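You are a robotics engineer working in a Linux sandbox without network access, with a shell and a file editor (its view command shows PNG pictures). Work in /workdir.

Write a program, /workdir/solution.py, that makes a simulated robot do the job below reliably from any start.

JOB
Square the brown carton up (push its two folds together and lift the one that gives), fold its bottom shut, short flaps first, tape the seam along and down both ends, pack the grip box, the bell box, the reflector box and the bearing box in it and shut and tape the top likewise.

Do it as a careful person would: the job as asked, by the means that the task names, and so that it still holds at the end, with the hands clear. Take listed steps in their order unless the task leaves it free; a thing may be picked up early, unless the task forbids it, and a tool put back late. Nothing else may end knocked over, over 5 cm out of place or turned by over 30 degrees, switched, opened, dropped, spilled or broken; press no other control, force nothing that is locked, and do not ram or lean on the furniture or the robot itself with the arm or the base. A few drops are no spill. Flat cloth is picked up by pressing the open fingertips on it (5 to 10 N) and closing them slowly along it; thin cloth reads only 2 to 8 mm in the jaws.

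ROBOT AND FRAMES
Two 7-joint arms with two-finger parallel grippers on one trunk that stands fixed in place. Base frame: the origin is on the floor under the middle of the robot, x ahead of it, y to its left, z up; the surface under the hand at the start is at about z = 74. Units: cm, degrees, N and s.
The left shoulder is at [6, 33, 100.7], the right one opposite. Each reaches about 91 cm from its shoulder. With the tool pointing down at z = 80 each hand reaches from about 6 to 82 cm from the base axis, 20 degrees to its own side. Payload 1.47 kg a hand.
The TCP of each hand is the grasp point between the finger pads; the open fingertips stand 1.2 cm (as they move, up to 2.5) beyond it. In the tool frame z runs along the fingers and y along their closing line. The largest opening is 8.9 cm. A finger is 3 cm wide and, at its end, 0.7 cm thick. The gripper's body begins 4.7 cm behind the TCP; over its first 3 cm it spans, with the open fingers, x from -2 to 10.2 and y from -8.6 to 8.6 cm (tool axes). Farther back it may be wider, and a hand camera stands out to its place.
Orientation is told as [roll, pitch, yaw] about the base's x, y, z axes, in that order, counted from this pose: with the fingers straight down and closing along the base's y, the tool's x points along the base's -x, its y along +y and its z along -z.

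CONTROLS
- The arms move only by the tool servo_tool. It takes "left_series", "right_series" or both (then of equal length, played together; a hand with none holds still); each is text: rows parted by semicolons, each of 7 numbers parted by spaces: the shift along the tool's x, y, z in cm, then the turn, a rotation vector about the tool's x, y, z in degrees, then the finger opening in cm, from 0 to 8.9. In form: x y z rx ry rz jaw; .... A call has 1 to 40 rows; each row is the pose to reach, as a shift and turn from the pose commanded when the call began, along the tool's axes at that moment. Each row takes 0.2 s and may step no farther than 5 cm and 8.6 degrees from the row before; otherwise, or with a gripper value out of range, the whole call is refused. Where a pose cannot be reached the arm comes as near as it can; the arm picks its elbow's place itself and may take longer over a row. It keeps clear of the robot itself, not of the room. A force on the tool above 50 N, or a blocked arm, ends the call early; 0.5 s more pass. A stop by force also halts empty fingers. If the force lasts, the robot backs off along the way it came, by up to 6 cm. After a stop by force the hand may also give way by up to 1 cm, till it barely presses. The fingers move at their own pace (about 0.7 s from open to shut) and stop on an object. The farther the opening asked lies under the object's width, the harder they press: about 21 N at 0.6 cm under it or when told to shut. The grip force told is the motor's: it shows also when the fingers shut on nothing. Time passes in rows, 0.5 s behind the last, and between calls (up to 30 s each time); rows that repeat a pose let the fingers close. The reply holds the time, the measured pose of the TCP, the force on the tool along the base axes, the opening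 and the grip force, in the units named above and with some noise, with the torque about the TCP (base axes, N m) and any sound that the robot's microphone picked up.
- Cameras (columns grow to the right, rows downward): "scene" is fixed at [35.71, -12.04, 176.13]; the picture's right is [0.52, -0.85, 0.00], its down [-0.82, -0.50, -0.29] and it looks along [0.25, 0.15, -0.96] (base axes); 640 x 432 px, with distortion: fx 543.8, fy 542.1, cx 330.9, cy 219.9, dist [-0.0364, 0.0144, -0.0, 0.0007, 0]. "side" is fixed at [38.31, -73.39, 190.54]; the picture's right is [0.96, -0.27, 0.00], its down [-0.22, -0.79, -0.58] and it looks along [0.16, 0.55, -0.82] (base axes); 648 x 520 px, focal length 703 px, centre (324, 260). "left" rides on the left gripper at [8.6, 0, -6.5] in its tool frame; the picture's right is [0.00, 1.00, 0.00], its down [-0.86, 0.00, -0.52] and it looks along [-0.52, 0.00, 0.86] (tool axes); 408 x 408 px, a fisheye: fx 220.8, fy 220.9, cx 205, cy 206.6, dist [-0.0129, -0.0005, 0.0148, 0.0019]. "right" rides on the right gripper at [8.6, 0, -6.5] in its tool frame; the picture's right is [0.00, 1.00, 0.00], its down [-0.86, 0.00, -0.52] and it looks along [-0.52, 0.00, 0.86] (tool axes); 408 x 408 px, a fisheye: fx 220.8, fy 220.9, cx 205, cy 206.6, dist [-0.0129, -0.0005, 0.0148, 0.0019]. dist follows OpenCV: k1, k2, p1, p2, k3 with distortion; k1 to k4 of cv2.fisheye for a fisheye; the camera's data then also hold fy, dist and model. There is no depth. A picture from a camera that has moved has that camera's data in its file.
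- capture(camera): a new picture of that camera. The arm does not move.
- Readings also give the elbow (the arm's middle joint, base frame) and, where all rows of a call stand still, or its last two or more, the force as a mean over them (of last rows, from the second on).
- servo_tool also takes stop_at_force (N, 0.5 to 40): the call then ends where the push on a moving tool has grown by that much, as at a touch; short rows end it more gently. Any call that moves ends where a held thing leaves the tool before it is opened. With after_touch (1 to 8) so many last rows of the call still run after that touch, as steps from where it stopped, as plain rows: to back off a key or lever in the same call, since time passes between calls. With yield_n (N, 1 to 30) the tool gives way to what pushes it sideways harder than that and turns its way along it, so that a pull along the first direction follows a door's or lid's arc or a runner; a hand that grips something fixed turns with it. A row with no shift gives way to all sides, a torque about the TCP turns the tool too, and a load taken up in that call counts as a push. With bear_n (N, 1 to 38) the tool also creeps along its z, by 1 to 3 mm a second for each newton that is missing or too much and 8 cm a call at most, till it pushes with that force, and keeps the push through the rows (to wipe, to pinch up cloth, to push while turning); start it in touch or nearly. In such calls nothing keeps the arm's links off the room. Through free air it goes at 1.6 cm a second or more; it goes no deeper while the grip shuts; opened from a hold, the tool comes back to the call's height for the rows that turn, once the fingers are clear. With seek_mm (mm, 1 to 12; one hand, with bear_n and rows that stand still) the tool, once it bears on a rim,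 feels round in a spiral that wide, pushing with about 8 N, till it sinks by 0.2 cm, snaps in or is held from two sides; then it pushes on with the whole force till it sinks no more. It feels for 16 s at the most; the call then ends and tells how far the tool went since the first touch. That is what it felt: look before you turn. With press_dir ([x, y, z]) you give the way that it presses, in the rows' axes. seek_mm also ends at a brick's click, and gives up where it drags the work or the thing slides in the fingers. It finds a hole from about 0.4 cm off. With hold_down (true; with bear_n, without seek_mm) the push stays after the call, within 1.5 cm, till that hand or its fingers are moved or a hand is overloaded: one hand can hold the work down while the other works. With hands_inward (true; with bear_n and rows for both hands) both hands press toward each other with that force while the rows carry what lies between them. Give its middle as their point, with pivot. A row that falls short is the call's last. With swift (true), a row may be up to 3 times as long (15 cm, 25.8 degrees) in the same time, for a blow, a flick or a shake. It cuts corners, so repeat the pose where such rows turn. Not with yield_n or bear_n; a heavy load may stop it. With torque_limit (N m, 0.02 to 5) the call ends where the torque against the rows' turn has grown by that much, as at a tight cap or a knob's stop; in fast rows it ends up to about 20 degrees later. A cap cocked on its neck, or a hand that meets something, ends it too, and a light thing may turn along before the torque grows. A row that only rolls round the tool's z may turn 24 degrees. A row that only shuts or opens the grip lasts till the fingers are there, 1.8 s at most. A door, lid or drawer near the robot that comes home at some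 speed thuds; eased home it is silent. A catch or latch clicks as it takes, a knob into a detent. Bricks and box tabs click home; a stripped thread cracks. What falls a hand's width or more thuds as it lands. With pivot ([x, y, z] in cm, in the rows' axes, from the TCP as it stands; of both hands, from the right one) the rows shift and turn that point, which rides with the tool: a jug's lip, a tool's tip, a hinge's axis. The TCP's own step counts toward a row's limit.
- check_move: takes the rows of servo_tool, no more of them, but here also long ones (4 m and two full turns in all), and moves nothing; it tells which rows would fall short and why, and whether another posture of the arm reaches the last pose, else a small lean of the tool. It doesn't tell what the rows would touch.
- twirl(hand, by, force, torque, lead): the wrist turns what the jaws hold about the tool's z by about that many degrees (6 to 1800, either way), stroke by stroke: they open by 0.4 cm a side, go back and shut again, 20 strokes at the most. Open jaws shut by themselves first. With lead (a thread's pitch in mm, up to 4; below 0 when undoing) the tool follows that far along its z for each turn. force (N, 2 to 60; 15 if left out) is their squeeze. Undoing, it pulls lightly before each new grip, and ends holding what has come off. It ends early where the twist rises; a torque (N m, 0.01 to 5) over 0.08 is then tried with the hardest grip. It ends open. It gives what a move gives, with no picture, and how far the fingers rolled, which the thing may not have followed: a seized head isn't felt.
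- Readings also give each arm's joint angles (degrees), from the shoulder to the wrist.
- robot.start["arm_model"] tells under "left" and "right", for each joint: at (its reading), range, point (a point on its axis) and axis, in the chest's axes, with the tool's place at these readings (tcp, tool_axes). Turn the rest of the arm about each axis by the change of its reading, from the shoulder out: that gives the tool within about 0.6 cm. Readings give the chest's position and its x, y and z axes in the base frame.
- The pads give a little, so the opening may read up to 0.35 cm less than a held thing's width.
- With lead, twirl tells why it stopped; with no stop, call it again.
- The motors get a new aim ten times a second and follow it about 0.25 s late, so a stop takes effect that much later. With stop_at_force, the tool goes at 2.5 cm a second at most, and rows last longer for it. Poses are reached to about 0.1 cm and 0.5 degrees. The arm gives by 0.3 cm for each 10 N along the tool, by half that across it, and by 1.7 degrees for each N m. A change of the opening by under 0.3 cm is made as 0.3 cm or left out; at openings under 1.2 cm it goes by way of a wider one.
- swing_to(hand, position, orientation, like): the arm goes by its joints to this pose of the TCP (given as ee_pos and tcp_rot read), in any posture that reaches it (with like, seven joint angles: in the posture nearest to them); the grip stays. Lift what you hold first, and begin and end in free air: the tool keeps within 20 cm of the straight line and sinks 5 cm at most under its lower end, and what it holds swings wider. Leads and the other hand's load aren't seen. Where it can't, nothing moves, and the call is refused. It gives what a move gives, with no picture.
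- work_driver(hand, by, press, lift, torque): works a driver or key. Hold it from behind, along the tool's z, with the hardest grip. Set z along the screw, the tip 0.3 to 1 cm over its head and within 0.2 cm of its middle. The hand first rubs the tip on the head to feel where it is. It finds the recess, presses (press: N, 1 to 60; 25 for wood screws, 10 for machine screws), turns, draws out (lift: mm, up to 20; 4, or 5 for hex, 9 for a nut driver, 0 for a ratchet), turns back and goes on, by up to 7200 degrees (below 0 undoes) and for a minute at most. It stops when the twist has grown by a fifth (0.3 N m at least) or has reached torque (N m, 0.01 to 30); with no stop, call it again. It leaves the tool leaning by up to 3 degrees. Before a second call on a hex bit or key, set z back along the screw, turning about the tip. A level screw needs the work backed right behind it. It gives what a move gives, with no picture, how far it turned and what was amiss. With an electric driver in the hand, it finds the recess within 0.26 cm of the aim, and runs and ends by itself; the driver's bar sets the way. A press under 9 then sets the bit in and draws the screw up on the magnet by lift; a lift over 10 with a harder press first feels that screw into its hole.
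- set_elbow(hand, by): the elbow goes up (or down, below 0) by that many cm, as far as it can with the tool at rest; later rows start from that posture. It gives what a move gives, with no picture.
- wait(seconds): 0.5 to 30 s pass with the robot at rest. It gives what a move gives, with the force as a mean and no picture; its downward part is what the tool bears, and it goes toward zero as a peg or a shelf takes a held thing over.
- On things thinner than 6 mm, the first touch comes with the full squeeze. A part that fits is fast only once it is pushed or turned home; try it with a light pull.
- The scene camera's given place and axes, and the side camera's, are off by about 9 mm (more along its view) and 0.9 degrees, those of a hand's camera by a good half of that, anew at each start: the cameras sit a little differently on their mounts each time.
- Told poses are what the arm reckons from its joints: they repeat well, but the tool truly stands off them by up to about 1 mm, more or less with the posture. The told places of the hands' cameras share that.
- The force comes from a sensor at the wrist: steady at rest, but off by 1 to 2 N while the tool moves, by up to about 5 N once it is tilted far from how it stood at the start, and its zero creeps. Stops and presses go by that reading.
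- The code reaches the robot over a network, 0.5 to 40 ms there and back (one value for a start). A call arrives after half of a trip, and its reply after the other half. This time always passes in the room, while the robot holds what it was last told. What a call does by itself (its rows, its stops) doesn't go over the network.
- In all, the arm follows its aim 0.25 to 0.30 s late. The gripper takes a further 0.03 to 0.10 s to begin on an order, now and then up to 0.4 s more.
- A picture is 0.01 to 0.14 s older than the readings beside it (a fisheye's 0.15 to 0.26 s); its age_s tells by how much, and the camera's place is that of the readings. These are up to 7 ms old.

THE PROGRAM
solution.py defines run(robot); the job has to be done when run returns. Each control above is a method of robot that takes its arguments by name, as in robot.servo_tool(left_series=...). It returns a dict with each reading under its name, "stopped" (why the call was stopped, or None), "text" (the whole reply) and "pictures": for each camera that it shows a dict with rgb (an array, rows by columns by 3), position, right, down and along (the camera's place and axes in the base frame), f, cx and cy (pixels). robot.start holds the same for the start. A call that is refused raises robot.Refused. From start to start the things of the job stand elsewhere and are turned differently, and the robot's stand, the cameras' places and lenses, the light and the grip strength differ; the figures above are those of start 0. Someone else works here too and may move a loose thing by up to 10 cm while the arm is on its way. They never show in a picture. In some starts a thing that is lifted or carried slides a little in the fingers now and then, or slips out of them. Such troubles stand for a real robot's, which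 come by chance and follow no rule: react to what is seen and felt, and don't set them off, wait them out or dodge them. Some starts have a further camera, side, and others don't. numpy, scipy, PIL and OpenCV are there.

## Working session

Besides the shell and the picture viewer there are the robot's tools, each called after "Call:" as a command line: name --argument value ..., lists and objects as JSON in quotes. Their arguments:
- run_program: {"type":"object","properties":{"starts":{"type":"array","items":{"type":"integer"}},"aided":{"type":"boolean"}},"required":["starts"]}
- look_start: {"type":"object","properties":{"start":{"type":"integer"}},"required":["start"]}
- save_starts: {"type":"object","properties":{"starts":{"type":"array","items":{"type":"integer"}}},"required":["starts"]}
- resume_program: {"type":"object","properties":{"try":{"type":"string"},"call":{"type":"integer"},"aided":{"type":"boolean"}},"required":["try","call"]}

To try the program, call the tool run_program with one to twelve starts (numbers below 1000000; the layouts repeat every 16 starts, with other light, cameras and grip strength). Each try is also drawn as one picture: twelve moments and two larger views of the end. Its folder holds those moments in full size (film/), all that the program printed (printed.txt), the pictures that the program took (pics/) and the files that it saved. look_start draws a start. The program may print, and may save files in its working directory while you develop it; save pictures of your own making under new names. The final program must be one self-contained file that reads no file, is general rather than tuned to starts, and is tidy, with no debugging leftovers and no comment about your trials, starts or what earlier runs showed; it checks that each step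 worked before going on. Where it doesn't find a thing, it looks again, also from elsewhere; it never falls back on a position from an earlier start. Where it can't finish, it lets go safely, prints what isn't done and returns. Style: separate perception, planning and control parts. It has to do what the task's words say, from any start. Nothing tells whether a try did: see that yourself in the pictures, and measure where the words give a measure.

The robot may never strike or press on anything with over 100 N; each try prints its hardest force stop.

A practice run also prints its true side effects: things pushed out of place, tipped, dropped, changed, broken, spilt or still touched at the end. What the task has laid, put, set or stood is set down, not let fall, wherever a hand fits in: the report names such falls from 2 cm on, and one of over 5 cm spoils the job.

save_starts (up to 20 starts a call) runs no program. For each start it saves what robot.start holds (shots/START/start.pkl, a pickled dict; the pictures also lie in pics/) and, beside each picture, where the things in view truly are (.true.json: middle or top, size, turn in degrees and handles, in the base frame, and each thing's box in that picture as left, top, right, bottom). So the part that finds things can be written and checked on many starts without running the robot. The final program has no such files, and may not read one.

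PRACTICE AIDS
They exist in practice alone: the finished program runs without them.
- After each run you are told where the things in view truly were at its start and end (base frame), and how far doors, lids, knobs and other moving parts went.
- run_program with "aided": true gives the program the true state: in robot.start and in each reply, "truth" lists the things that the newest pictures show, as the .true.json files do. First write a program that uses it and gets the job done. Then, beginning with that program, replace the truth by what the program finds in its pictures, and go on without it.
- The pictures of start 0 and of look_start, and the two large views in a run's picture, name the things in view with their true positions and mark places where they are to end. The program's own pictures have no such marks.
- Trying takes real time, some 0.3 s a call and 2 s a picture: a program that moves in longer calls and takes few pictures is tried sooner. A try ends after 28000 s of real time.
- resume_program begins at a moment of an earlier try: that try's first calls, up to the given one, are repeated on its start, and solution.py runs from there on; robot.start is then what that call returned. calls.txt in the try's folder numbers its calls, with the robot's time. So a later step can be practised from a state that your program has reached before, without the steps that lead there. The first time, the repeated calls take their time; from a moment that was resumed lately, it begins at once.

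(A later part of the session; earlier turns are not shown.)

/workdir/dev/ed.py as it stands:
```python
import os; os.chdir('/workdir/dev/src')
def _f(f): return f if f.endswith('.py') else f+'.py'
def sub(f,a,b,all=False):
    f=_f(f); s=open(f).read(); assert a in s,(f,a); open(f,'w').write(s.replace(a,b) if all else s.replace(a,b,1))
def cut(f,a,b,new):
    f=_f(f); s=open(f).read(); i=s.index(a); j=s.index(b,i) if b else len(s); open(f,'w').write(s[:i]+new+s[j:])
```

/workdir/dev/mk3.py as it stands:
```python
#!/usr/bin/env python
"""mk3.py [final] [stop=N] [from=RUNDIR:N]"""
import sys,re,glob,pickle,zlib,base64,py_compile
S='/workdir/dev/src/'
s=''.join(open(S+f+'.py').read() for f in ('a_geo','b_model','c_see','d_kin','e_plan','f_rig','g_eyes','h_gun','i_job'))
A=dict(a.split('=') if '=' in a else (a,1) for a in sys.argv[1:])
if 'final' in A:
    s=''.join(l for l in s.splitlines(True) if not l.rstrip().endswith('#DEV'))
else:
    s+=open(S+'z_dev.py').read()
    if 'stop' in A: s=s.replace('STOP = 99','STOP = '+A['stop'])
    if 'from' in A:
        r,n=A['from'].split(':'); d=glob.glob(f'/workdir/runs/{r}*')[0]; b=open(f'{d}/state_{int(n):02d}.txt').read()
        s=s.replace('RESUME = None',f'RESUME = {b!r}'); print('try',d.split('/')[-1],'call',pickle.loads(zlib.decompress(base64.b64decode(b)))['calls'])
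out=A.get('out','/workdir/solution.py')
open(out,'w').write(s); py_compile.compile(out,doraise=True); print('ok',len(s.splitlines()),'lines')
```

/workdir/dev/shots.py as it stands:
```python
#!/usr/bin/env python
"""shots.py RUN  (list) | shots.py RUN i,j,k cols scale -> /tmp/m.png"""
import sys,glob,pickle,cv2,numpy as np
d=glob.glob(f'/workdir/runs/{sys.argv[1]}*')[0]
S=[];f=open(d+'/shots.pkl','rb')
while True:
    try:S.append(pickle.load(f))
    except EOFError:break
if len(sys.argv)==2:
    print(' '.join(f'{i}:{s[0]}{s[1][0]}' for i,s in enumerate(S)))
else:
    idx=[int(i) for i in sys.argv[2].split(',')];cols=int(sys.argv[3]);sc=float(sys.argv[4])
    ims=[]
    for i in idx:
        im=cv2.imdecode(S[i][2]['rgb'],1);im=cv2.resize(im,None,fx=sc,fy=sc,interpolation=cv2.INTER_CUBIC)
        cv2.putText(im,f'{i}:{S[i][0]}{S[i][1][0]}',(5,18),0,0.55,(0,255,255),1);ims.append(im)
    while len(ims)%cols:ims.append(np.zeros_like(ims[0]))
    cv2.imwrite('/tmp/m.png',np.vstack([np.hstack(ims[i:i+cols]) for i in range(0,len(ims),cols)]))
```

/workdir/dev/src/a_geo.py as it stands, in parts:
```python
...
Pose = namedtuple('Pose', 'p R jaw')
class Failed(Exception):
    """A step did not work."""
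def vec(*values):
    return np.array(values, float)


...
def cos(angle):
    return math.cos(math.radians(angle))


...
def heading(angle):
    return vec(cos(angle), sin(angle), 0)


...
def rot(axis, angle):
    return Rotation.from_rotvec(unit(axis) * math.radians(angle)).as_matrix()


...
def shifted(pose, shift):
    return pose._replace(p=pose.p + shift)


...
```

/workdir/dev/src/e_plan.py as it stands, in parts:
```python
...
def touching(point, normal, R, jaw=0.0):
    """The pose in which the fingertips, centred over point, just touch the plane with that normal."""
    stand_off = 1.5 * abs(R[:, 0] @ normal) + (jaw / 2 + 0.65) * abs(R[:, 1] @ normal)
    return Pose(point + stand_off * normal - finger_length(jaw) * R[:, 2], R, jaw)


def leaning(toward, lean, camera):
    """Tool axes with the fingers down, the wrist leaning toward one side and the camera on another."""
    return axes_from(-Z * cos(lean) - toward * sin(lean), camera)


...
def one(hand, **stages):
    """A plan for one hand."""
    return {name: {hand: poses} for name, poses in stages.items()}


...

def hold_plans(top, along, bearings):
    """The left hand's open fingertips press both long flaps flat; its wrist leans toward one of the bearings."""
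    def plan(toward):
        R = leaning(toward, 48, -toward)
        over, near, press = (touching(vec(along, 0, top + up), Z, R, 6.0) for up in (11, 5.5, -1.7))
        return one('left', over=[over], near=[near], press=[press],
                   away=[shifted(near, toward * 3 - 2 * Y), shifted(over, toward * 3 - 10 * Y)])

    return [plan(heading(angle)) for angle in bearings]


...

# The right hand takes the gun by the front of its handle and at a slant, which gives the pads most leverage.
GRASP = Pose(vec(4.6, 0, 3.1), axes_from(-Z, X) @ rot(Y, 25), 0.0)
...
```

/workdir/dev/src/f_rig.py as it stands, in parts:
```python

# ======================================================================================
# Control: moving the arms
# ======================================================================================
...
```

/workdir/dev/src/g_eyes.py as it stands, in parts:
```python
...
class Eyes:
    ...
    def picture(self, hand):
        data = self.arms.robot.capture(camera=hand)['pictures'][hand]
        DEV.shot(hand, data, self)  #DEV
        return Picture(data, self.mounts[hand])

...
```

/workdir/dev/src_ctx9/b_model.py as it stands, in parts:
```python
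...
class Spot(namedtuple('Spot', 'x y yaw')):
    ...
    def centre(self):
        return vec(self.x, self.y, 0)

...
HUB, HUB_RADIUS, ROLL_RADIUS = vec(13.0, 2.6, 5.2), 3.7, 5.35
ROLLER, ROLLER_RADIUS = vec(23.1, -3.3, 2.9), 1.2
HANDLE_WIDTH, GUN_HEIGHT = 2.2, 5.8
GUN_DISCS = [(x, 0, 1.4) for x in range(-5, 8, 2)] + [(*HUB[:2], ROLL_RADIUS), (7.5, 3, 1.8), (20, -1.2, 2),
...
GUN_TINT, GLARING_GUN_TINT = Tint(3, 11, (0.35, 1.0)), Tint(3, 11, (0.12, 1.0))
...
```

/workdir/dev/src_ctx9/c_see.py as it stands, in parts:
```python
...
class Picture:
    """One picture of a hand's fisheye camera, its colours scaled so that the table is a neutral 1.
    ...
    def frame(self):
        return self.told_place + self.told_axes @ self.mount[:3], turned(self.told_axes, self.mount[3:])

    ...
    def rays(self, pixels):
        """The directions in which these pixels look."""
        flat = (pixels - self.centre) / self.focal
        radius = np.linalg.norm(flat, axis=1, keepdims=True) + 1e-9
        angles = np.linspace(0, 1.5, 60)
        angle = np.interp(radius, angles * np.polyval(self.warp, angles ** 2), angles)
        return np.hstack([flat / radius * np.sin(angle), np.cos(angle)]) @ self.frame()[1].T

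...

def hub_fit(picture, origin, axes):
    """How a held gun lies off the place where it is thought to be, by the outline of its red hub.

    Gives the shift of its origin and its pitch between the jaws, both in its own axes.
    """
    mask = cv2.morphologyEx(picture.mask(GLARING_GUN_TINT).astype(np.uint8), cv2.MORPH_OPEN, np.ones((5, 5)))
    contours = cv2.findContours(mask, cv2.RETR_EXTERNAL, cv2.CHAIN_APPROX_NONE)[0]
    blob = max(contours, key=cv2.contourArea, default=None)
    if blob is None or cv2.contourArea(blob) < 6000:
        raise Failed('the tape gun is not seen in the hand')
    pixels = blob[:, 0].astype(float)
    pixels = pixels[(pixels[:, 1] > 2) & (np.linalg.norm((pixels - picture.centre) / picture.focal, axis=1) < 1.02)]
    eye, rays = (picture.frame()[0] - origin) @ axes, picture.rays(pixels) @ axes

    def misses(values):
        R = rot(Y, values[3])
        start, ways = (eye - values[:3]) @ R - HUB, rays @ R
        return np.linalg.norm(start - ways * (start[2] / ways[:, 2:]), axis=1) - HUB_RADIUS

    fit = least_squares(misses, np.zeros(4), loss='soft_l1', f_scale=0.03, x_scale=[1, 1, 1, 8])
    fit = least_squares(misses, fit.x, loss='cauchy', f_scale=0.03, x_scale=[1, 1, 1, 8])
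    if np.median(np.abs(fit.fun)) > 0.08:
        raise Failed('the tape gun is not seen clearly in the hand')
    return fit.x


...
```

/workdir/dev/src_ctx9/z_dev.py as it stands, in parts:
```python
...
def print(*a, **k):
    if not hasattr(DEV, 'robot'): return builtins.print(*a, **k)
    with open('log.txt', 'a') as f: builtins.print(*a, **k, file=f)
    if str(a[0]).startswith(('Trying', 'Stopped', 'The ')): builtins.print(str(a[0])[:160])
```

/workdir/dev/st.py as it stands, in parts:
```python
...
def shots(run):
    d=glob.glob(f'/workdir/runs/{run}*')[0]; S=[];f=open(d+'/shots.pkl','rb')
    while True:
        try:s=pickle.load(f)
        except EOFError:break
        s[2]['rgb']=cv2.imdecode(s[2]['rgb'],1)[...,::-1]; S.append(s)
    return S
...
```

```bash
cd /workdir; F(){ sed 's/  */ /g; s/ shift / sh /; s/roll \[/r[/' | grep -v "^left_\|^right_\|^chest\|costs" | cut -c1-135; }; awk '/=== 13/,0' runs/044_start34/log.txt | F | grep -v "find\|press\|^ *\[" | head -60 | awk 'NR<16 || NR%2==0'; grep "work spot" runs/044_start34/log.txt | cut -c1-200;  python dev/shots.py 044_start30 40,41 2 0.8; cp /tmp/m.png /tmp/m1.png; python dev/shots.py 044_start34 104,105,106 3 0.8;  python -c "
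import cv2,numpy as np
cv2.imwrite('/tmp/m.png',np.hstack([cv2.imread('/tmp/m1.png'),cv2.imread('/tmp/m.png')]))"
```

```text
=== 13 fold the short top flaps: call 498 clock 1052.0 cpu 51
 confirm [ 0. 0.1 -0.2] 0.72 99
 folded False [ 1.6 -0.4 3.5] [-2.6 -0.2 5.6]
 carton
 TRUE [63.9, -3.5, 74.8] 176.0 bbf=90 btf=-58 bw=92 fbf=90 ftf=-59 lbf=90 ltf=86 lw=88 rbf=90 rtf=88 rw=88
=== 14 fold the long top flaps: call 517 clock 1109.9 cpu 54
 confirm [-0. -0.1 -0.2] 0.93 230
 folded False [-0.5 1.1 5.3] [-0.5 -2.8 4.7]
 carton
 TRUE [63.9, -3.6, 74.8] 176.0 bbf=90 btf=46 bw=92 fbf=90 ftf=45 lbf=90 ltf=88 lw=88 rbf=90 rtf=88 rw=88
=== 15 tape the top: call 535 clock 1160.3 cpu 56
 confirm [-0.1 -0.1 0.1] 0.93 109
 slip [-0.31 0. 0.42 3.39] TRUE handle [-0.1 0.04 3.18] centre [9.25 1.69 2.65] pitch 3.3
 confirm [-0.2 -0. 0.2] 0.98 60
 slip [-0.14 -0. 0.41 3.46] TRUE handle [-0.05 0.05 3.19] centre [9.32 1.73 2.65] pitch 3.3
 r[-11.6 78.7] 72 F [-6.6 -0.4 2.6] n 6.6 sh [-0.3 0. ] w 2.2 0 L [-4. 1.8 15. ] at [-11.74 0.26 79.07]
 r[-11.6 79.6] 72 F [-4.8 -0.3 -0.6] n 4.8 sh [-0.18 -0. ] w 2.2 1 L [-4.4 1.7 15.1] at [-11.44 0.08 79.62]
 r[-11.6 81.2] 72 F [-5. -0.5 -0.4] n 5.0 sh [-0.02 -0. ] w 2.24 0 L [-4.1 1.6 15.2] at [-11.39 0.1 81.3 ]
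 r[-11.6 82.9] 72 F [-5. -0.3 -0.4] n 5.0 sh [ 0.03 -0. ] w 2.24 1 L [-4.3 1.6 15.2] at [-11.28 0.12 82.93]
 r[-11.4 84.5] 72 F [-3. -0.3 3. ] n 4.0 sh [ 0.09 -0. ] w 2.24 0 L [-3.9 1.4 15.1] at [-10.79 0.07 84.66]
 r[-10.9 85.1] 72 F [-1.6 -0.6 6.8] n 6.2 sh [ 0.43 -0.16] w 2.24 0 L [-3.9 1.6 14.8] at [-10.03 0. 85.05]
 r[-10.4 85.4] 72 F [-3.7 -1.1 2.9] n 4.0 sh [ 0.44 -0.21] w 2.24 0 L [-4.1 1.5 15.1] at [-10.03 0.07 85.06]
 r[-9.8 85.5] 72 F [-5.6 -1.1 2.9] n 2.9 sh [ 0.49 -0.34] w 2.24 0 L [-4.2 1.5 15.1] at [-9.99 0.11 85.07]
 r[-9.8 85.5] 72 F [-5.9 -1. 4. ] n 4.0 sh [ 0.49 -0.48] w 2.24 0 L [-4.1 1.5 15. ] at [-10.01 0.09 85.09]
 r[-8. 85.5] 72 F [-8. -2.4 2.4] n 2.4 sh [ 0.49 -0.6 ] w 2.59 0 L [-4.1 1.5 15.1] at [-8.54 -0.02 84.82]
 r[-8. 85.5] 72 F [-7.1 -1.9 3.3] n 3.3 sh [ 0.49 -0.74] w 2.59 0 L [-4.1 1.4 15. ] at [-8.53 0. 84.82]
 r[-8. 85.5] 72 F [-7.2 -1.9 4.3] n 4.3 sh [ 0.49 -0.88] w 2.59 0 L [-4. 1.4 14.9] at [-8.54 -0.01 84.76]
 r[-8. 85.5] 72 F [-7.1 -1.6 5.1] n 5.1 sh [ 0.49 -1.02] w 2.59 0 L [-4. 1.5 15. ] at [-8.56 -0.03 84.66]
 r[-6. 85.5] 72 F [-8.7 -2.6 2.4] n 2.4 sh [ 0.49 -1.15] w 3.08 0 L [-4.4 1.5 15.1] at [-6.59 -0.08 84.4 ]
 r[-6. 85.5] 72 F [-8.1 -2.3 3.9] n 3.9 sh [ 0.49 -1.29] w 3.08 0 L [-4.3 1.3 14.8] at [-6.59 -0.08 84.38]
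 r[-4. 85.5] 72 F [-9.6 -3.1 2.8] n 2.8 sh [ 0.49 -1.42] w 3.53 0 L [-4.5 1.3 15.3] at [-4.81 -0.21 84.19]
 r[-4. 85.5] 72 F [-8.4 -2.4 4.9] n 4.9 sh [ 0.49 -1.56] w 3.53 0 L [-4.4 1.2 14.9] at [-4.74 -0.26 84.22]
 r[-2. 85.5] 67 F [-0.2 0.3 -0.2] n -0.2 sh [ 0. -1.62] w 2.2 0 L [-0.1 0. 0. ] at [-1.68 -0.07 83.59]
 r[-2. 85.5] 67 F [-0. 0.4 0. ] n 0.0 sh [ 0. -1.78] w 2.2 0 L [-0.3 0. -0.1] at [-1.71 -0.06 83.5 ]
 r[-2. 85.5] 67 F [-0.1 0.5 0.1] n 0.1 sh [ 0. -1.95] w 2.2 0 L [-0.2 0.1 -0.1] at [-1.75 -0.04 83.31]
 laid [-1. 3.8 4.5]
 in <lambda>:1800 > tape:2066 > roll:1767 call 610
 TRUE [51.1, -4.4, 74.8] 176.0 bbf=90 btf=46 bw=92 fbf=90 ftf=45 lbf=90 ltf=88 lw=88 rbf=90 rtf=88 rw=88
work spot [ 63.   -3.3 177.7] [[0.4, 0.1, 0.5, 0.1, 0.0, 0.4, 0.0, 0.0, 0.0, 0.0, 1.1, 1.3, 0.4, 4.1, 2.0, 4.0, 0.7, 0.0, 0.0, 0.2, 0.0]]
```

View /tmp/m.png

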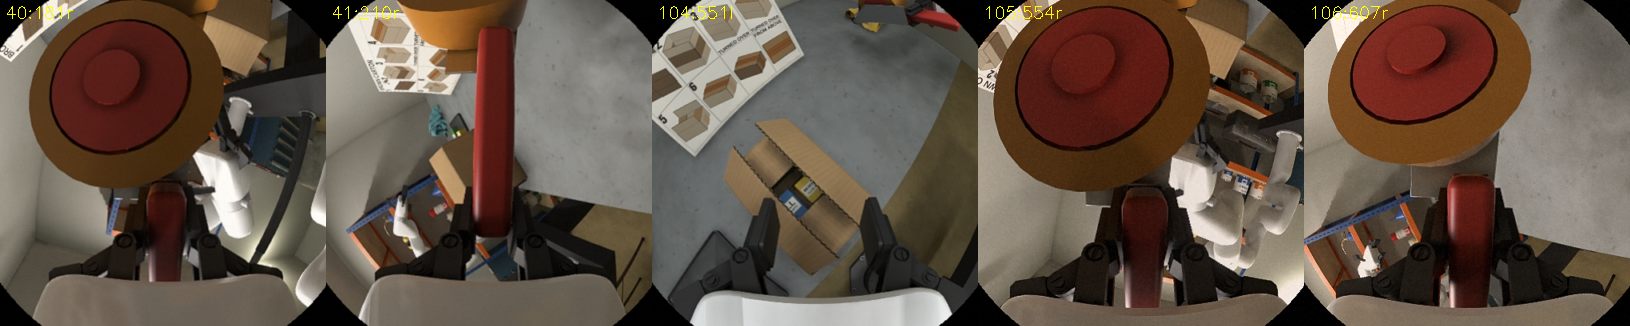

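```bash
cd /workdir; python - <<'E'
import glob,re
for d in sorted(glob.glob('runs/038*')+glob.glob('runs/044*')):
    L=open(d+'/log.txt').read().splitlines(); true='';out=[];costs=[];first=True
    for i,l in enumerate(L):
        if 'TRUE [' in l and 'bw=' in l: true=l
        if 'find tape gun' in l: costs=[];n=0
        if 'chose' in l: costs.append(re.search(r'chose (\w+)',l)[1])
        if 'press 15' in l and 'press 15' not in L[i-1]:
            n+=1
            v=float(re.search(r'\[\s*(-?[\d.]+)',l)[1])
            fl=re.findall(r'(?:b|f)[bt]f=(-?\d+)',true); fl=[f for f in fl if 20<int(f)<85]
            sh=re.findall(r'(?:l|r)[bt]f=(-?\d+)',true)
            if n==1: out.append(f"{'/'.join(fl)} p{costs[3] if len(costs)>3 else '?'} {15-v:.0f}")
            else: out[-1]+=f",{15-v:.0f}"
    print(d[5:], ' | '.join(out))
E
```

```text
038_start20 50/51 p0 17,16 | 44/46 p1 19,15
038_start21 
038_start22 50/52 p0 17,14 | 43/46 p1 17,14
038_start23 
038_start24 51/51 p0 19,18 | 46/45 p0 18,17
038_start25 50/51 p1 20,13 | 42/45 p1 19,14
038_start26 51/52 p1 18,15 | 44/45 p1 16,18
038_start28 
044_start27 51/50 p0 18,20 | 46/44 p0 19,20
044_start29 51/51 p3 20,17 | 44/44 p0 18,17
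044_start30 51/52 p0 18
044_start31 
044_start32 51/52 p0 18,17 | 44/46 p0 18,18
044_start33 50/52 p0 17,16 | 44/46 p0 17 |  p0 18 |  p0 17,15
044_start34 51/51 p0 21,19 | 46/45 p2 45
044_start37 51/51 p2 47 | 51/51 p2 20,18 |  p2 19,16
044_start39 49/51 p0 15,14
044_start44 50/51 p0 17,17 | 45/45 p0 17,16
```

```bash
cd /workdir; F(){ sed 's/  */ /g; s/ shift / sh /; s/roll \[/r[/' | grep -v "^left_\|^right_\|^chest\|costs" | cut -c1-135; }; awk '/=== 15/,0' runs/044_start33/log.txt | F | grep -v "find\|^ *\[\|r\[-11.6" | head -46; echo; awk '/=== 15/,0' runs/044_start32/log.txt | F | grep -v "find\|^ *\[\|r\[-11.6" | sed -n 7,16p
```

```text
=== 15 tape the top: call 493 clock 1103.0 cpu 58
 confirm [-0. 0. 0.] 0.94 108
 slip [-0.04 -0. -0.02 -0.93] TRUE handle [-0.05 -0.05 2.86] centre [9.3 1.73 2.91] pitch -0.3
 confirm [-0. 0.2 -0.5] 1.0 67
 slip [-0.24 -0. 0.49 0.81] TRUE handle [-0.02 0.08 2.86] centre [9.37 1.77 2.91] pitch -0.3
 press 15 [-2.2] [0.]
 press 15 [-0.3] [-0.18]
 r[-11.4 84.5] 72 F [-5. -0.1 1.4] n 5.2 sh [ 0.19 -0. ] w 2.24 0 L [-2. 1.5 15.4] at [-10.92 0.02 84.66]
 r[-10.9 85.1] 72 F [-3.5 0.1 3.6] n 5.0 sh [ 0.27 -0.04] w 2.24 1 L [-1.8 1.5 15.6] at [-10.43 0.01 85.27]
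 r[-10.4 85.4] 72 F [-5.2 0.2 1.5] n 3.2 sh [ 0.32 -0.09] w 2.24 0 L [-1.8 1.6 15.5] at [-10.35 0.02 85.39]
 r[-10.4 85.4] 72 F [-5.4 -0.1 2.3] n 4.0 sh [ 0.36 -0.21] w 2.24 0 L [-1.8 1.6 15.7] at [-10.33 0.02 85.4 ]
 r[-10.4 85.4] 72 F [-5.8 -0.2 2. ] n 3.9 sh [ 0.39 -0.29] w 2.24 0 L [-1.8 1.5 15.5] at [-10.36 0.01 85.31]
 r[-10.4 85.4] 72 F [-5.4 0.1 3.4] n 5.0 sh [ 0.42 -0.38] w 2.24 0 L [-1.8 1.6 15.5] at [-10.34 -0.01 85.28]
 r[-9.8 85.5] 72 F [-6.5 -0.1 1.9] n 1.9 sh [ 0.43 -0.41] w 2.24 0 L [-2. 1.7 15.7] at [-10.15 -0.05 85.29]
 r[-9.8 85.5] 72 F [-6.5 -0.1 1.9] n 1.9 sh [ 0.43 -0.48] w 2.27 0 L [-1.9 1.6 15.6] at [-10.15 -0.05 85.29]
 r[-9.8 85.5] 72 F [-6. -0.2 2.8] n 2.8 sh [ 0.43 -0.55] w 2.27 0 L [-1.8 1.7 15.5] at [-10.14 -0.01 85.25]
 r[-9.8 85.5] 72 F [-5.6 -0. 4.4] n 4.4 sh [ 0.43 -0.62] w 2.27 0 L [-1.9 1.6 15.4] at [-10.15 -0.02 85.21]
 r[-9.8 85.5] 72 F [-5.6 -0.1 4.5] n 4.5 sh [ 0.43 -0.69] w 2.27 0 L [-1.7 1.4 15.3] at [-10.15 -0.02 85.21]
 r[-8. 85.5] 72 F [-6.6 -1.1 4. ] n 4.0 sh [ 0.43 -0.76] w 2.51 0 L [-1.7 2. 15.1] at [-8.56 -0.2 85.15]
 r[-8. 85.5] 72 F [-6.6 -1.1 4.2] n 4.2 sh [ 0.43 -0.83] w 2.51 0 L [-1.4 2.1 15. ] at [-8.59 -0.19 85.11]
 r[-8. 85.5] 72 F [-6.2 -0.9 5.4] n 5.4 sh [ 0.43 -0.9 ] w 2.51 0 L [-1.5 2.4 15.1] at [-8.65 -0.19 85.07]
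 r[-6. 85.5] 72 F [-1.8 0.1 14. ] n 14.0 sh [ 0.43 -0.95] w 2.59 0 L [-1.1 2.1 14.9] at [-6.53 -0.04 85.5 ]
 stop: stopped in row 2 (left hand): the held thing left the tool; the commanded pose is now the measured one
 slip [0.3 0. 0.11 0.27] TRUE handle [ 0.32 -0. 3.04] centre [9.66 1.67 2.92] pitch 0.8
 laid [0.6 0.4 2.7]
Trying to tape the top: the roller does not meet the carton where it should.
 in <lambda>:1800 > tape:2064 > roll:1767 call 552
 carton
 TRUE [54.5, -18.7, 74.8] -167.0 bbf=90 btf=90 bw=92 fbf=90 ftf=90 lbf=90 ltf=90 lw=88 rbf=90 rtf=90 rw=88
 confirm [-0. -0. 0.1] 0.96 110
 slip [ 0.03 -0. -0.06 -0.77] TRUE handle [0.05 0.03 2.76] centre [9.32 1.75 2.86] pitch -0.6
 confirm [ 0.1 0.2 -0.6] 0.95 37
 slip [-0.17 -0. 0.56 1.22] TRUE handle [0.01 0.02 2.85] centre [9.4 1.74 2.94] pitch -0.6
 press 15 [-2.5] [0.]
 press 15 [-0.4] [-0.2]
 r[-11.4 84.5] 72 F [-5.9 -0.2 0.8] n 5.7 sh [ 0.27 -0. ] w 2.24 0 L [-3.8 5.3 15.1] at [-10.93 0.03 84.59]
 r[-10.9 85.1] 72 F [-3.3 -0.1 3.3] n 4.7 sh [ 0.28 -0.01] w 2.24 1 L [-3.6 5.1 14.9] at [-10.5 0.08 85.26]
 r[-10.4 85.4] 72 F [-4.7 -0. 1.8] n 3.3 sh [ 0.35 -0.08] w 2.24 0 L [-3.6 5. 15.1] at [-10.29 0.07 85.48]
 r[-10.4 85.4] 72 F [-4.6 -0. 2.9] n 4.3 sh [ 0.39 -0.2 ] w 2.24 0 L [-3.6 5.1 15.3] at [-10.29 0.08 85.46]
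 r[-10.4 85.4] 72 F [-4.7 -0.1 2.8] n 4.2 sh [ 0.41 -0.26] w 2.24 0 L [-3.5 4.9 14.9] at [-10.3 0.09 85.46]
 r[-10.4 85.4] 72 F [-4.8 -0.1 3.3] n 4.7 sh [ 0.44 -0.34] w 2.24 0 L [-3.6 5. 15. ] at [-10.34 0.09 85.35]
 r[-9.8 85.5] 72 F [-6.4 -0.5 2.6] n 2.6 sh [ 0.46 -0.38] w 2.24 0 L [-3.4 5. 15.1] at [-10.19 0.03 85.36]
 r[-9.8 85.5] 72 F [-6.2 -0.6 2.7] n 2.7 sh [ 0.46 -0.45] w 2.24 0 L [-3.7 4.9 15.1] at [-10.17 0.01 85.36]
 r[-9.8 85.5] 72 F [-6. -0.2 3.7] n 3.7 sh [ 0.46 -0.52] w 2.24 0 L [-3.4 4.7 14.8] at [-10.18 0.02 85.33]
 r[-9.8 85.5] 72 F [-6. -0.2 3.7] n 3.7 sh [ 0.46 -0.59] w 2.24 0 L [-3.5 4.7 14.9] at [-10.17 0.02 85.33]
 r[-9.8 85.5] 72 F [-5.3 -0.5 5.6] n 5.6 sh [ 0.46 -0.66] w 2.24 0 L [-3.4 4.6 14.8] at [-10.19 0.04 85.3 ]

 press 15 [-0.6] [-0.28]
 r[-11.4 84.5] 72 F [-4.3 -0.3 2.3] n 4.8 sh [-0.15 -0. ] w 2.23 1 L [-0.9 1.4 15.1] at [-11.06 0.07 84.59]
 r[-10.9 85.1] 72 F [-4.1 -0.1 2.4] n 4.5 sh [-0.03 -0.05] w 2.23 0 L [-1.2 1.4 15.2] at [-10.67 0.09 85.09]
 r[-10.4 85.4] 72 F [-3.2 -0.4 3.6] n 4.5 sh [ 0.05 -0.15] w 2.23 0 L [-1. 1.3 15. ] at [-10.32 0.08 85.4 ]
 r[-9.8 85.5] 72 F [-2.7 -0.6 6.5] n 6.5 sh [ 0.07 -0.21] w 2.23 0 L [-1.1 1.5 15.3] at [-10.02 0.06 85.52]
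 r[-8. 85.5] 72 F [-1.5 -0.5 8.8] n 8.8 sh [ 0.07 -0.23] w 2.2 1 L [-0.6 1.5 15. ] at [-8.12 -0.01 85.56]
 r[-6. 85.5] 72 F [-1.3 -0.5 9. ] n 9.0 sh [ 0.07 -0.2 ] w 2.2 1 L [-0.5 1.6 15.1] at [-6.13 -0.01 85.56]
 r[-4. 85.5] 72 F [-1.2 -0.6 8. ] n 8.0 sh [ 0.07 -0.16] w 2.2 1 L [-0.8 1.7 15.2] at [-4.04 0.05 85.58]
 stop: stopped in row 4 (left hand): the held thing left the tool; the commanded pose is now the measured one
 r[-2. 85.5] 67 F [-0.7 -0.1 10.6] n 10.6 sh [ 0. -0.15] w 2.2 1 L [0.3 0.1 0.4] at [-2.26 0.02 85.58]
```

```bash
cd /workdir; grep -l "been moved" runs/*/log.txt runs/*/printed.txt 2>/dev/null | cut -d/ -f2 | sort -u | tr '\n' ' '; grep -h "Trying" runs/0{38,44}*/log.txt | cut -c1-90 | sort | uniq -c; python - <<'E'
exec(open('/workdir/dev/ed.py').read())
cut('e_plan','def hold_plans(','# The right hand takes the gun','''def hold_plan(top, along, toward, jaw):
    """The left hand's open fingertips press both long flaps flat, its wrist leaning toward one side."""
    R = leaning(toward, 48, -toward)
    over, near, press = (touching(vec(along, 0, top + up) - toward, Z, R, jaw) for up in (11, 5.5, -1.7))
    return one('left', over=[over], near=[near], press=[press],
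               away=[shifted(near, toward * 3 - 2 * Y), shifted(over, toward * 3 - 10 * Y)])


def first_hold_plans(top):
    """The fingers stand wide enough to land on the flaps while these still gape."""
    return [hold_plan(top, 5.5, heading(angle), 6.3 / cos(angle)) for angle in (-25, 0, -42, 20)]


def second_hold_plans(top):
    return [hold_plan(top, -2.6, heading(angle), 6.0) for angle in (-65, -45, -85)]


''')
cut('c_see','def hub_fit(','# ======================================================================================\n# Perception: what stands','''def slip_fit(picture, origin, axes):
    """How a held gun lies off the place where it is thought to be: the shift of its origin and its pitch between
    the jaws, both in its own axes. The outline of its hub tells, or the handle's end if the hub is out of sight.
    """
    def sight_lines(blob):
        pixels = blob[:, 0].astype(float)
        inside = (pixels[:, 1] > 2) & (np.linalg.norm((pixels - picture.centre) / picture.focal, axis=1) < 1.02)
        return picture.rays(pixels[inside]) @ axes

    def misses(values, rays):
        R = rot(Y, values[3])
        start, ways = (eye - values[:3]) @ R - HUB, rays @ R
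        return np.r_[np.linalg.norm(start - ways * (start[2] / ways[:, 2:]), axis=1) - HUB_RADIUS, values[1:3] / 5]

    eye = (picture.frame()[0] - origin) @ axes
    mask = cv2.morphologyEx(picture.mask(GLARING_GUN_TINT).astype(np.uint8), cv2.MORPH_OPEN, np.ones((5, 5)))
    blobs = sorted(cv2.findContours(mask, cv2.RETR_EXTERNAL, cv2.CHAIN_APPROX_NONE)[0], key=cv2.contourArea)
    for blob in [blob for blob in blobs[::-1] if cv2.contourArea(blob) > 2500]:
        rays, (column, _, width, height) = sight_lines(blob), cv2.boundingRect(blob)
        if width > 85:
            fit = least_squares(misses, np.zeros(4), loss='soft_l1', f_scale=0.03, x_scale=[1, 1, 1, 8], args=[rays])
            fit = least_squares(misses, fit.x, loss='cauchy', f_scale=0.03, x_scale=[1, 1, 1, 8], args=[rays])
            if np.median(np.abs(fit.fun)) < 0.08:
                return fit.x
        elif height > 150 and column < picture.centre[0] < column + width:
            return vec((eye + rays * (HANDLE_END[2] - eye[2]) / rays[:, 2:])[:, 0].max() - HANDLE_END[0], 0, 0, 0)
    raise Failed('the tape gun is not seen in the hand')


''')
sub('b_model','HANDLE_WIDTH, GUN_HEIGHT = 2.2, 5.8','HANDLE_END, HANDLE_WIDTH, GUN_HEIGHT = vec(7.1, 0, 4.1), 2.2, 5.8')
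sub('h_gun','hub_fit(','slip_fit(')
E
cd /workdir; python dev/mk3.py; cat > /tmp/t_slip.py <<'E'
exec(open('/workdir/dev/st.py').read())
import sys
rows=[]
for d in sorted(glob.glob('/workdir/runs/038*')+glob.glob('/workdir/runs/044*')):
    for calls,hand,data,mount,pose,T in shots(d.split('/')[-1]):
        pose=Pose(*pose); t=[x for x in T if x['name']=='red tape gun']
        if hand!='right' or not t or not 1.8<pose.jaw<3.5: continue
        t=t[0]; A=pose.R@GRASP.R.T; o=pose.p-A@GRASP.p
        a,b=(vec(*t['handles'][0])-o)@A,(vec(*t['centre'])-o)@A
        if abs(a[1])>1: continue
        pitch=-math.degrees(math.atan2(b[2]-a[2],b[0]-a[0]))
        try: s=slip_fit(Picture(data,mount),o,A)
        except Failed: print(d[-11:],calls,'FAILED',a); continue
        true=a+rot(Y,pitch)@(ROLLER-[0,0,2.9]); est=s[:3]*[1,0,1]+rot(Y,s[3])@ROLLER
        rows.append(est-true)
        if np.abs(est-true)[[0,2]].max()>0.35 or abs(a[0])>0.6: print(d[-11:],calls,np.round(s,2),np.round(a,2),round(pitch,1),np.round(est-true,2))
rows=np.array(rows); print(len(rows),rows.mean(0),rows.std(0))
E
python /tmp/t_slip.py
```

```text
044_start29       1 Trying to pack the bearing box: it has been moved.
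      1 Trying to pack the bell box: a hand met something on its way in.
      8 Trying to square the carton up: a hand met something on its way in.
      1 Trying to square the carton up: stopped in row 13 (left hand): the force on the tool passe
      1 Trying to square the carton up: stopped in row 13 (right hand): the force on the tool pass
      1 Trying to square the carton up: stopped in row 5 (left hand): the arm was blocked (hand on
      4 Trying to square the carton up: the fold does not give.
      1 Trying to tape the bottom: stopped in row 17 (left hand): the force on the tool passed its
      1 Trying to tape the bottom: stopped in row 28 (right hand): the force on the tool passed it
      1 Trying to tape the bottom: the hands do not feel what they should press on.
      1 Trying to tape the bottom: the roller does not press on the carton.
      3 Trying to tape the bottom: the tape gun is not found.
      7 Trying to tape the top: it is out of reach.
      3 Trying to tape the top: the roller does not meet the carton where it should.
      1 Trying to tape the top: the tape gun has slipped out of the hand.
      2 Trying to turn the carton lengthwise: it is out of reach.
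      1 Trying to turn the carton over: left hand out of reach, approached as far as the arm can: 
ok 2290 lines
038_start24 527 [-0.15  0.14  0.44  1.27] [-0.13  0.01  2.8 ] -1.1 [ 0.04 -0.01 -0.42]
038_start26 169 [-0.13  0.08  0.18  0.99] [0.07 0.05 2.94] -0.4 [-0.15 -0.05 -0.41]
038_start26 227 [-0.12 -0.05  0.31  1.81] [0.18 0.06 3.05] 0.3 [-0.21 -0.06 -0.43]
038_start26 501 [-0.19  0.07  0.29  1.52] [0.08 0.06 2.97] 0.1 [-0.2  -0.06 -0.36]
038_start26 558 [-0.2  -0.    0.46  2.6 ] [0.1  0.12 3.08] 0.8 [-0.19 -0.12 -0.44]
044_start27 217 [0.13 0.02 0.02 0.33] [-0.09  0.05  2.69] -1.2 [ 0.24 -0.05 -0.41]
044_start27 270 [ 0.17 -0.02 -0.09  0.41] [0.01 0.06 2.81] -0.5 [ 0.18 -0.06 -0.37]
044_start27 544 [-0.01  0.07 -0.01  0.44] [-0.06  0.04  2.81] -0.6 [ 0.08 -0.04 -0.36]
044_start27 549 [ 0.13  0.04 -0.08  0.26] [-0.04  0.09  2.82] -0.7 [ 0.19 -0.09 -0.41]
044_start27 603 [ 0.05 -0.02  0.06  1.34] [0.04 0.08 2.86] -0.2 [ 0.08 -0.08 -0.53]
044_start30 210 [10.01  0.    0.    0.  ] [10.4  -0.17  2.66] 1.9 [-0.37  0.17  1.01]
044_start34 607 [ 0.4  -0.01  1.04  8.54] [0.87 0.03 3.69] 8.0 [-0.08 -0.03 -0.01]
90 [-0.02 -0.03 -0.07] [0.1  0.04 0.21]
```

```bash
cd /workdir; f=$(grep -l "slipped out" runs/0{38,44}*/log.txt); echo $f;  F(){ sed 's/  */ /g; s/ shift / sh /; s/roll \[/r[/' | grep -v "^left_\|^right_\|^chest\|costs" | cut -c1-175; }; awk '/=== 15/,0' $f | F | grep -v "^ *\[" | head -22; awk '/=== 6/,/=== 7/' $f | F | grep " slip"; grep -h "side effects" runs/044_start3[07]/*.txt | cut -c1-300; ls runs/044_start37
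```

```text
runs/038_start24/log.txt
=== 15 tape the top: call 490 clock 1053.4 cpu 55
 find tape gun [ 55.6 -47. -12.7] 0.95 122 TRUE [55.4, -46.9, 76.9] -13.0 tilt 0
 confirm [-0.1 0. 0. ] 0.93 112
 stop: stopped in row 14 (right hand): the held thing left the tool; the commanded pose is now the measured one
Trying to tape the top: the tape gun has slipped out of the hand.
 in <lambda>:1790 > tape:2039 > take:1711 > gauge:1693 call 506
 carton
 TRUE [64.7, -0.2, 74.8] 173.0 bbf=90 btf=46 bw=92 fbf=90 ftf=45 lbf=90 ltf=88 lw=88 rbf=90 rtf=88 rw=88
 find tape gun [ 64.5 -33.6 -57.8] 0.93 115 TRUE [64.5, -33.5, 76.9] -59.0 tilt 0
 confirm [-0. -0. -0.5] 0.94 113
 slip [-0.15 0. 0.44 1.29] TRUE handle [-0.13 0.01 2.8 ] centre [9.23 1.76 2.98] pitch -1.1
 confirm [ 0.1 0.1 -0.2] 0.99 70
 slip [-0.25 0. 0.53 1.33] TRUE handle [-0.15 0.04 2.86] centre [9.26 1.79 2.89] pitch -0.2
 press 15 [-2.9] [0.]
 press 15 [-0.5] [-0.23]
 r[-11.6 78.7] 72 F [-5.3 0.5 1. ] n 5.3 sh [-0.3 0. ] w 2.21 0 L [-2. 1. 15.6] at [-11.72 0.38 78.8 ]
 r[-11.6 79.6] 72 F [-4.2 -0. -0.4] n 4.2 sh [-0.31 0. ] w 2.21 0 L [-2. 1. 15.6] at [-11.5 0.28 79.6 ]
 r[-11.6 79.6] 72 F [-5. -0. -0.6] n 5.0 sh [-0.18 -0. ] w 2.21 0 L [-2. 0.9 15.7] at [-11.51 0.27 79.63]
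 r[-11.6 80.4] 72 F [-3.6 -0.2 -0.3] n 3.6 sh [-0.15 -0. ] w 2.21 1 L [-2.1 1. 15.7] at [-11.38 0.12 80.47]
 r[-11.6 80.4] 72 F [-5.1 -0.3 -0.3] n 5.1 sh [ 0.08 -0. ] w 2.21 2 L [-1.9 0.9 15.6] at [-11.35 0.13 80.51]
 r[-11.6 81.2] 72 F [-4.7 -0.7 -0.8] n 4.7 sh [ 0.09 -0. ] w 2.21 0 L [-2. 1. 15.7] at [-11.31 0.19 81.28]
 r[-11.6 82.1] 72 F [-5. -0.5 -0.7] n 5.0 sh [ 0.17 -0. ] w 2.21 0 L [-2. 0.9 15.7] at [-11.3 0.2 82.1]
 slip [-0.17 0. 0.49 3.64] TRUE handle [-0.04 0.07 3.16] centre [9.31 1.72 2.69] pitch 2.8
 slip [-0.25 0. 0.73 4.69] TRUE handle [-0.04 0.06 3.2 ] centre [9.33 1.77 2.62] pitch 3.6
 slip [-0.17 -0. 0.67 4.87] TRUE handle [0.02 0.07 3.21] centre [9.38 1.64 2.66] pitch 3.4
bench.png
calls.txt
film
film.png
fit_0024.jpg
fit_0043.jpg
fit_0064.jpg
fit_0086.jpg
fit_0104.jpg
fit_0123.jpg
fit_0138.jpg
fit_0156.jpg
fit_0197.jpg
fit_0242.jpg
fit_0329.jpg
fit_0410.jpg
fit_0436.jpg
fit_0454.jpg
fit_0472.jpg
fit_0497.jpg
fit_0515.jpg
fit_0544.jpg
fit_0573.jpg
fit_0591.jpg
fit_0624.jpg
fit_0647.jpg
fit_0665.jpg
log.txt
pics
printed.txt
shots.pkl
solution.py
state_01.txt
state_02.txt
state_03.txt
state_04.txt
state_05.txt
state_06.txt
state_07.txt
state_08.txt
state_09.txt
state_10.txt
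state_11.txt
state_12.txt
state_13.txt
state_14.txt
state_15.txt
```

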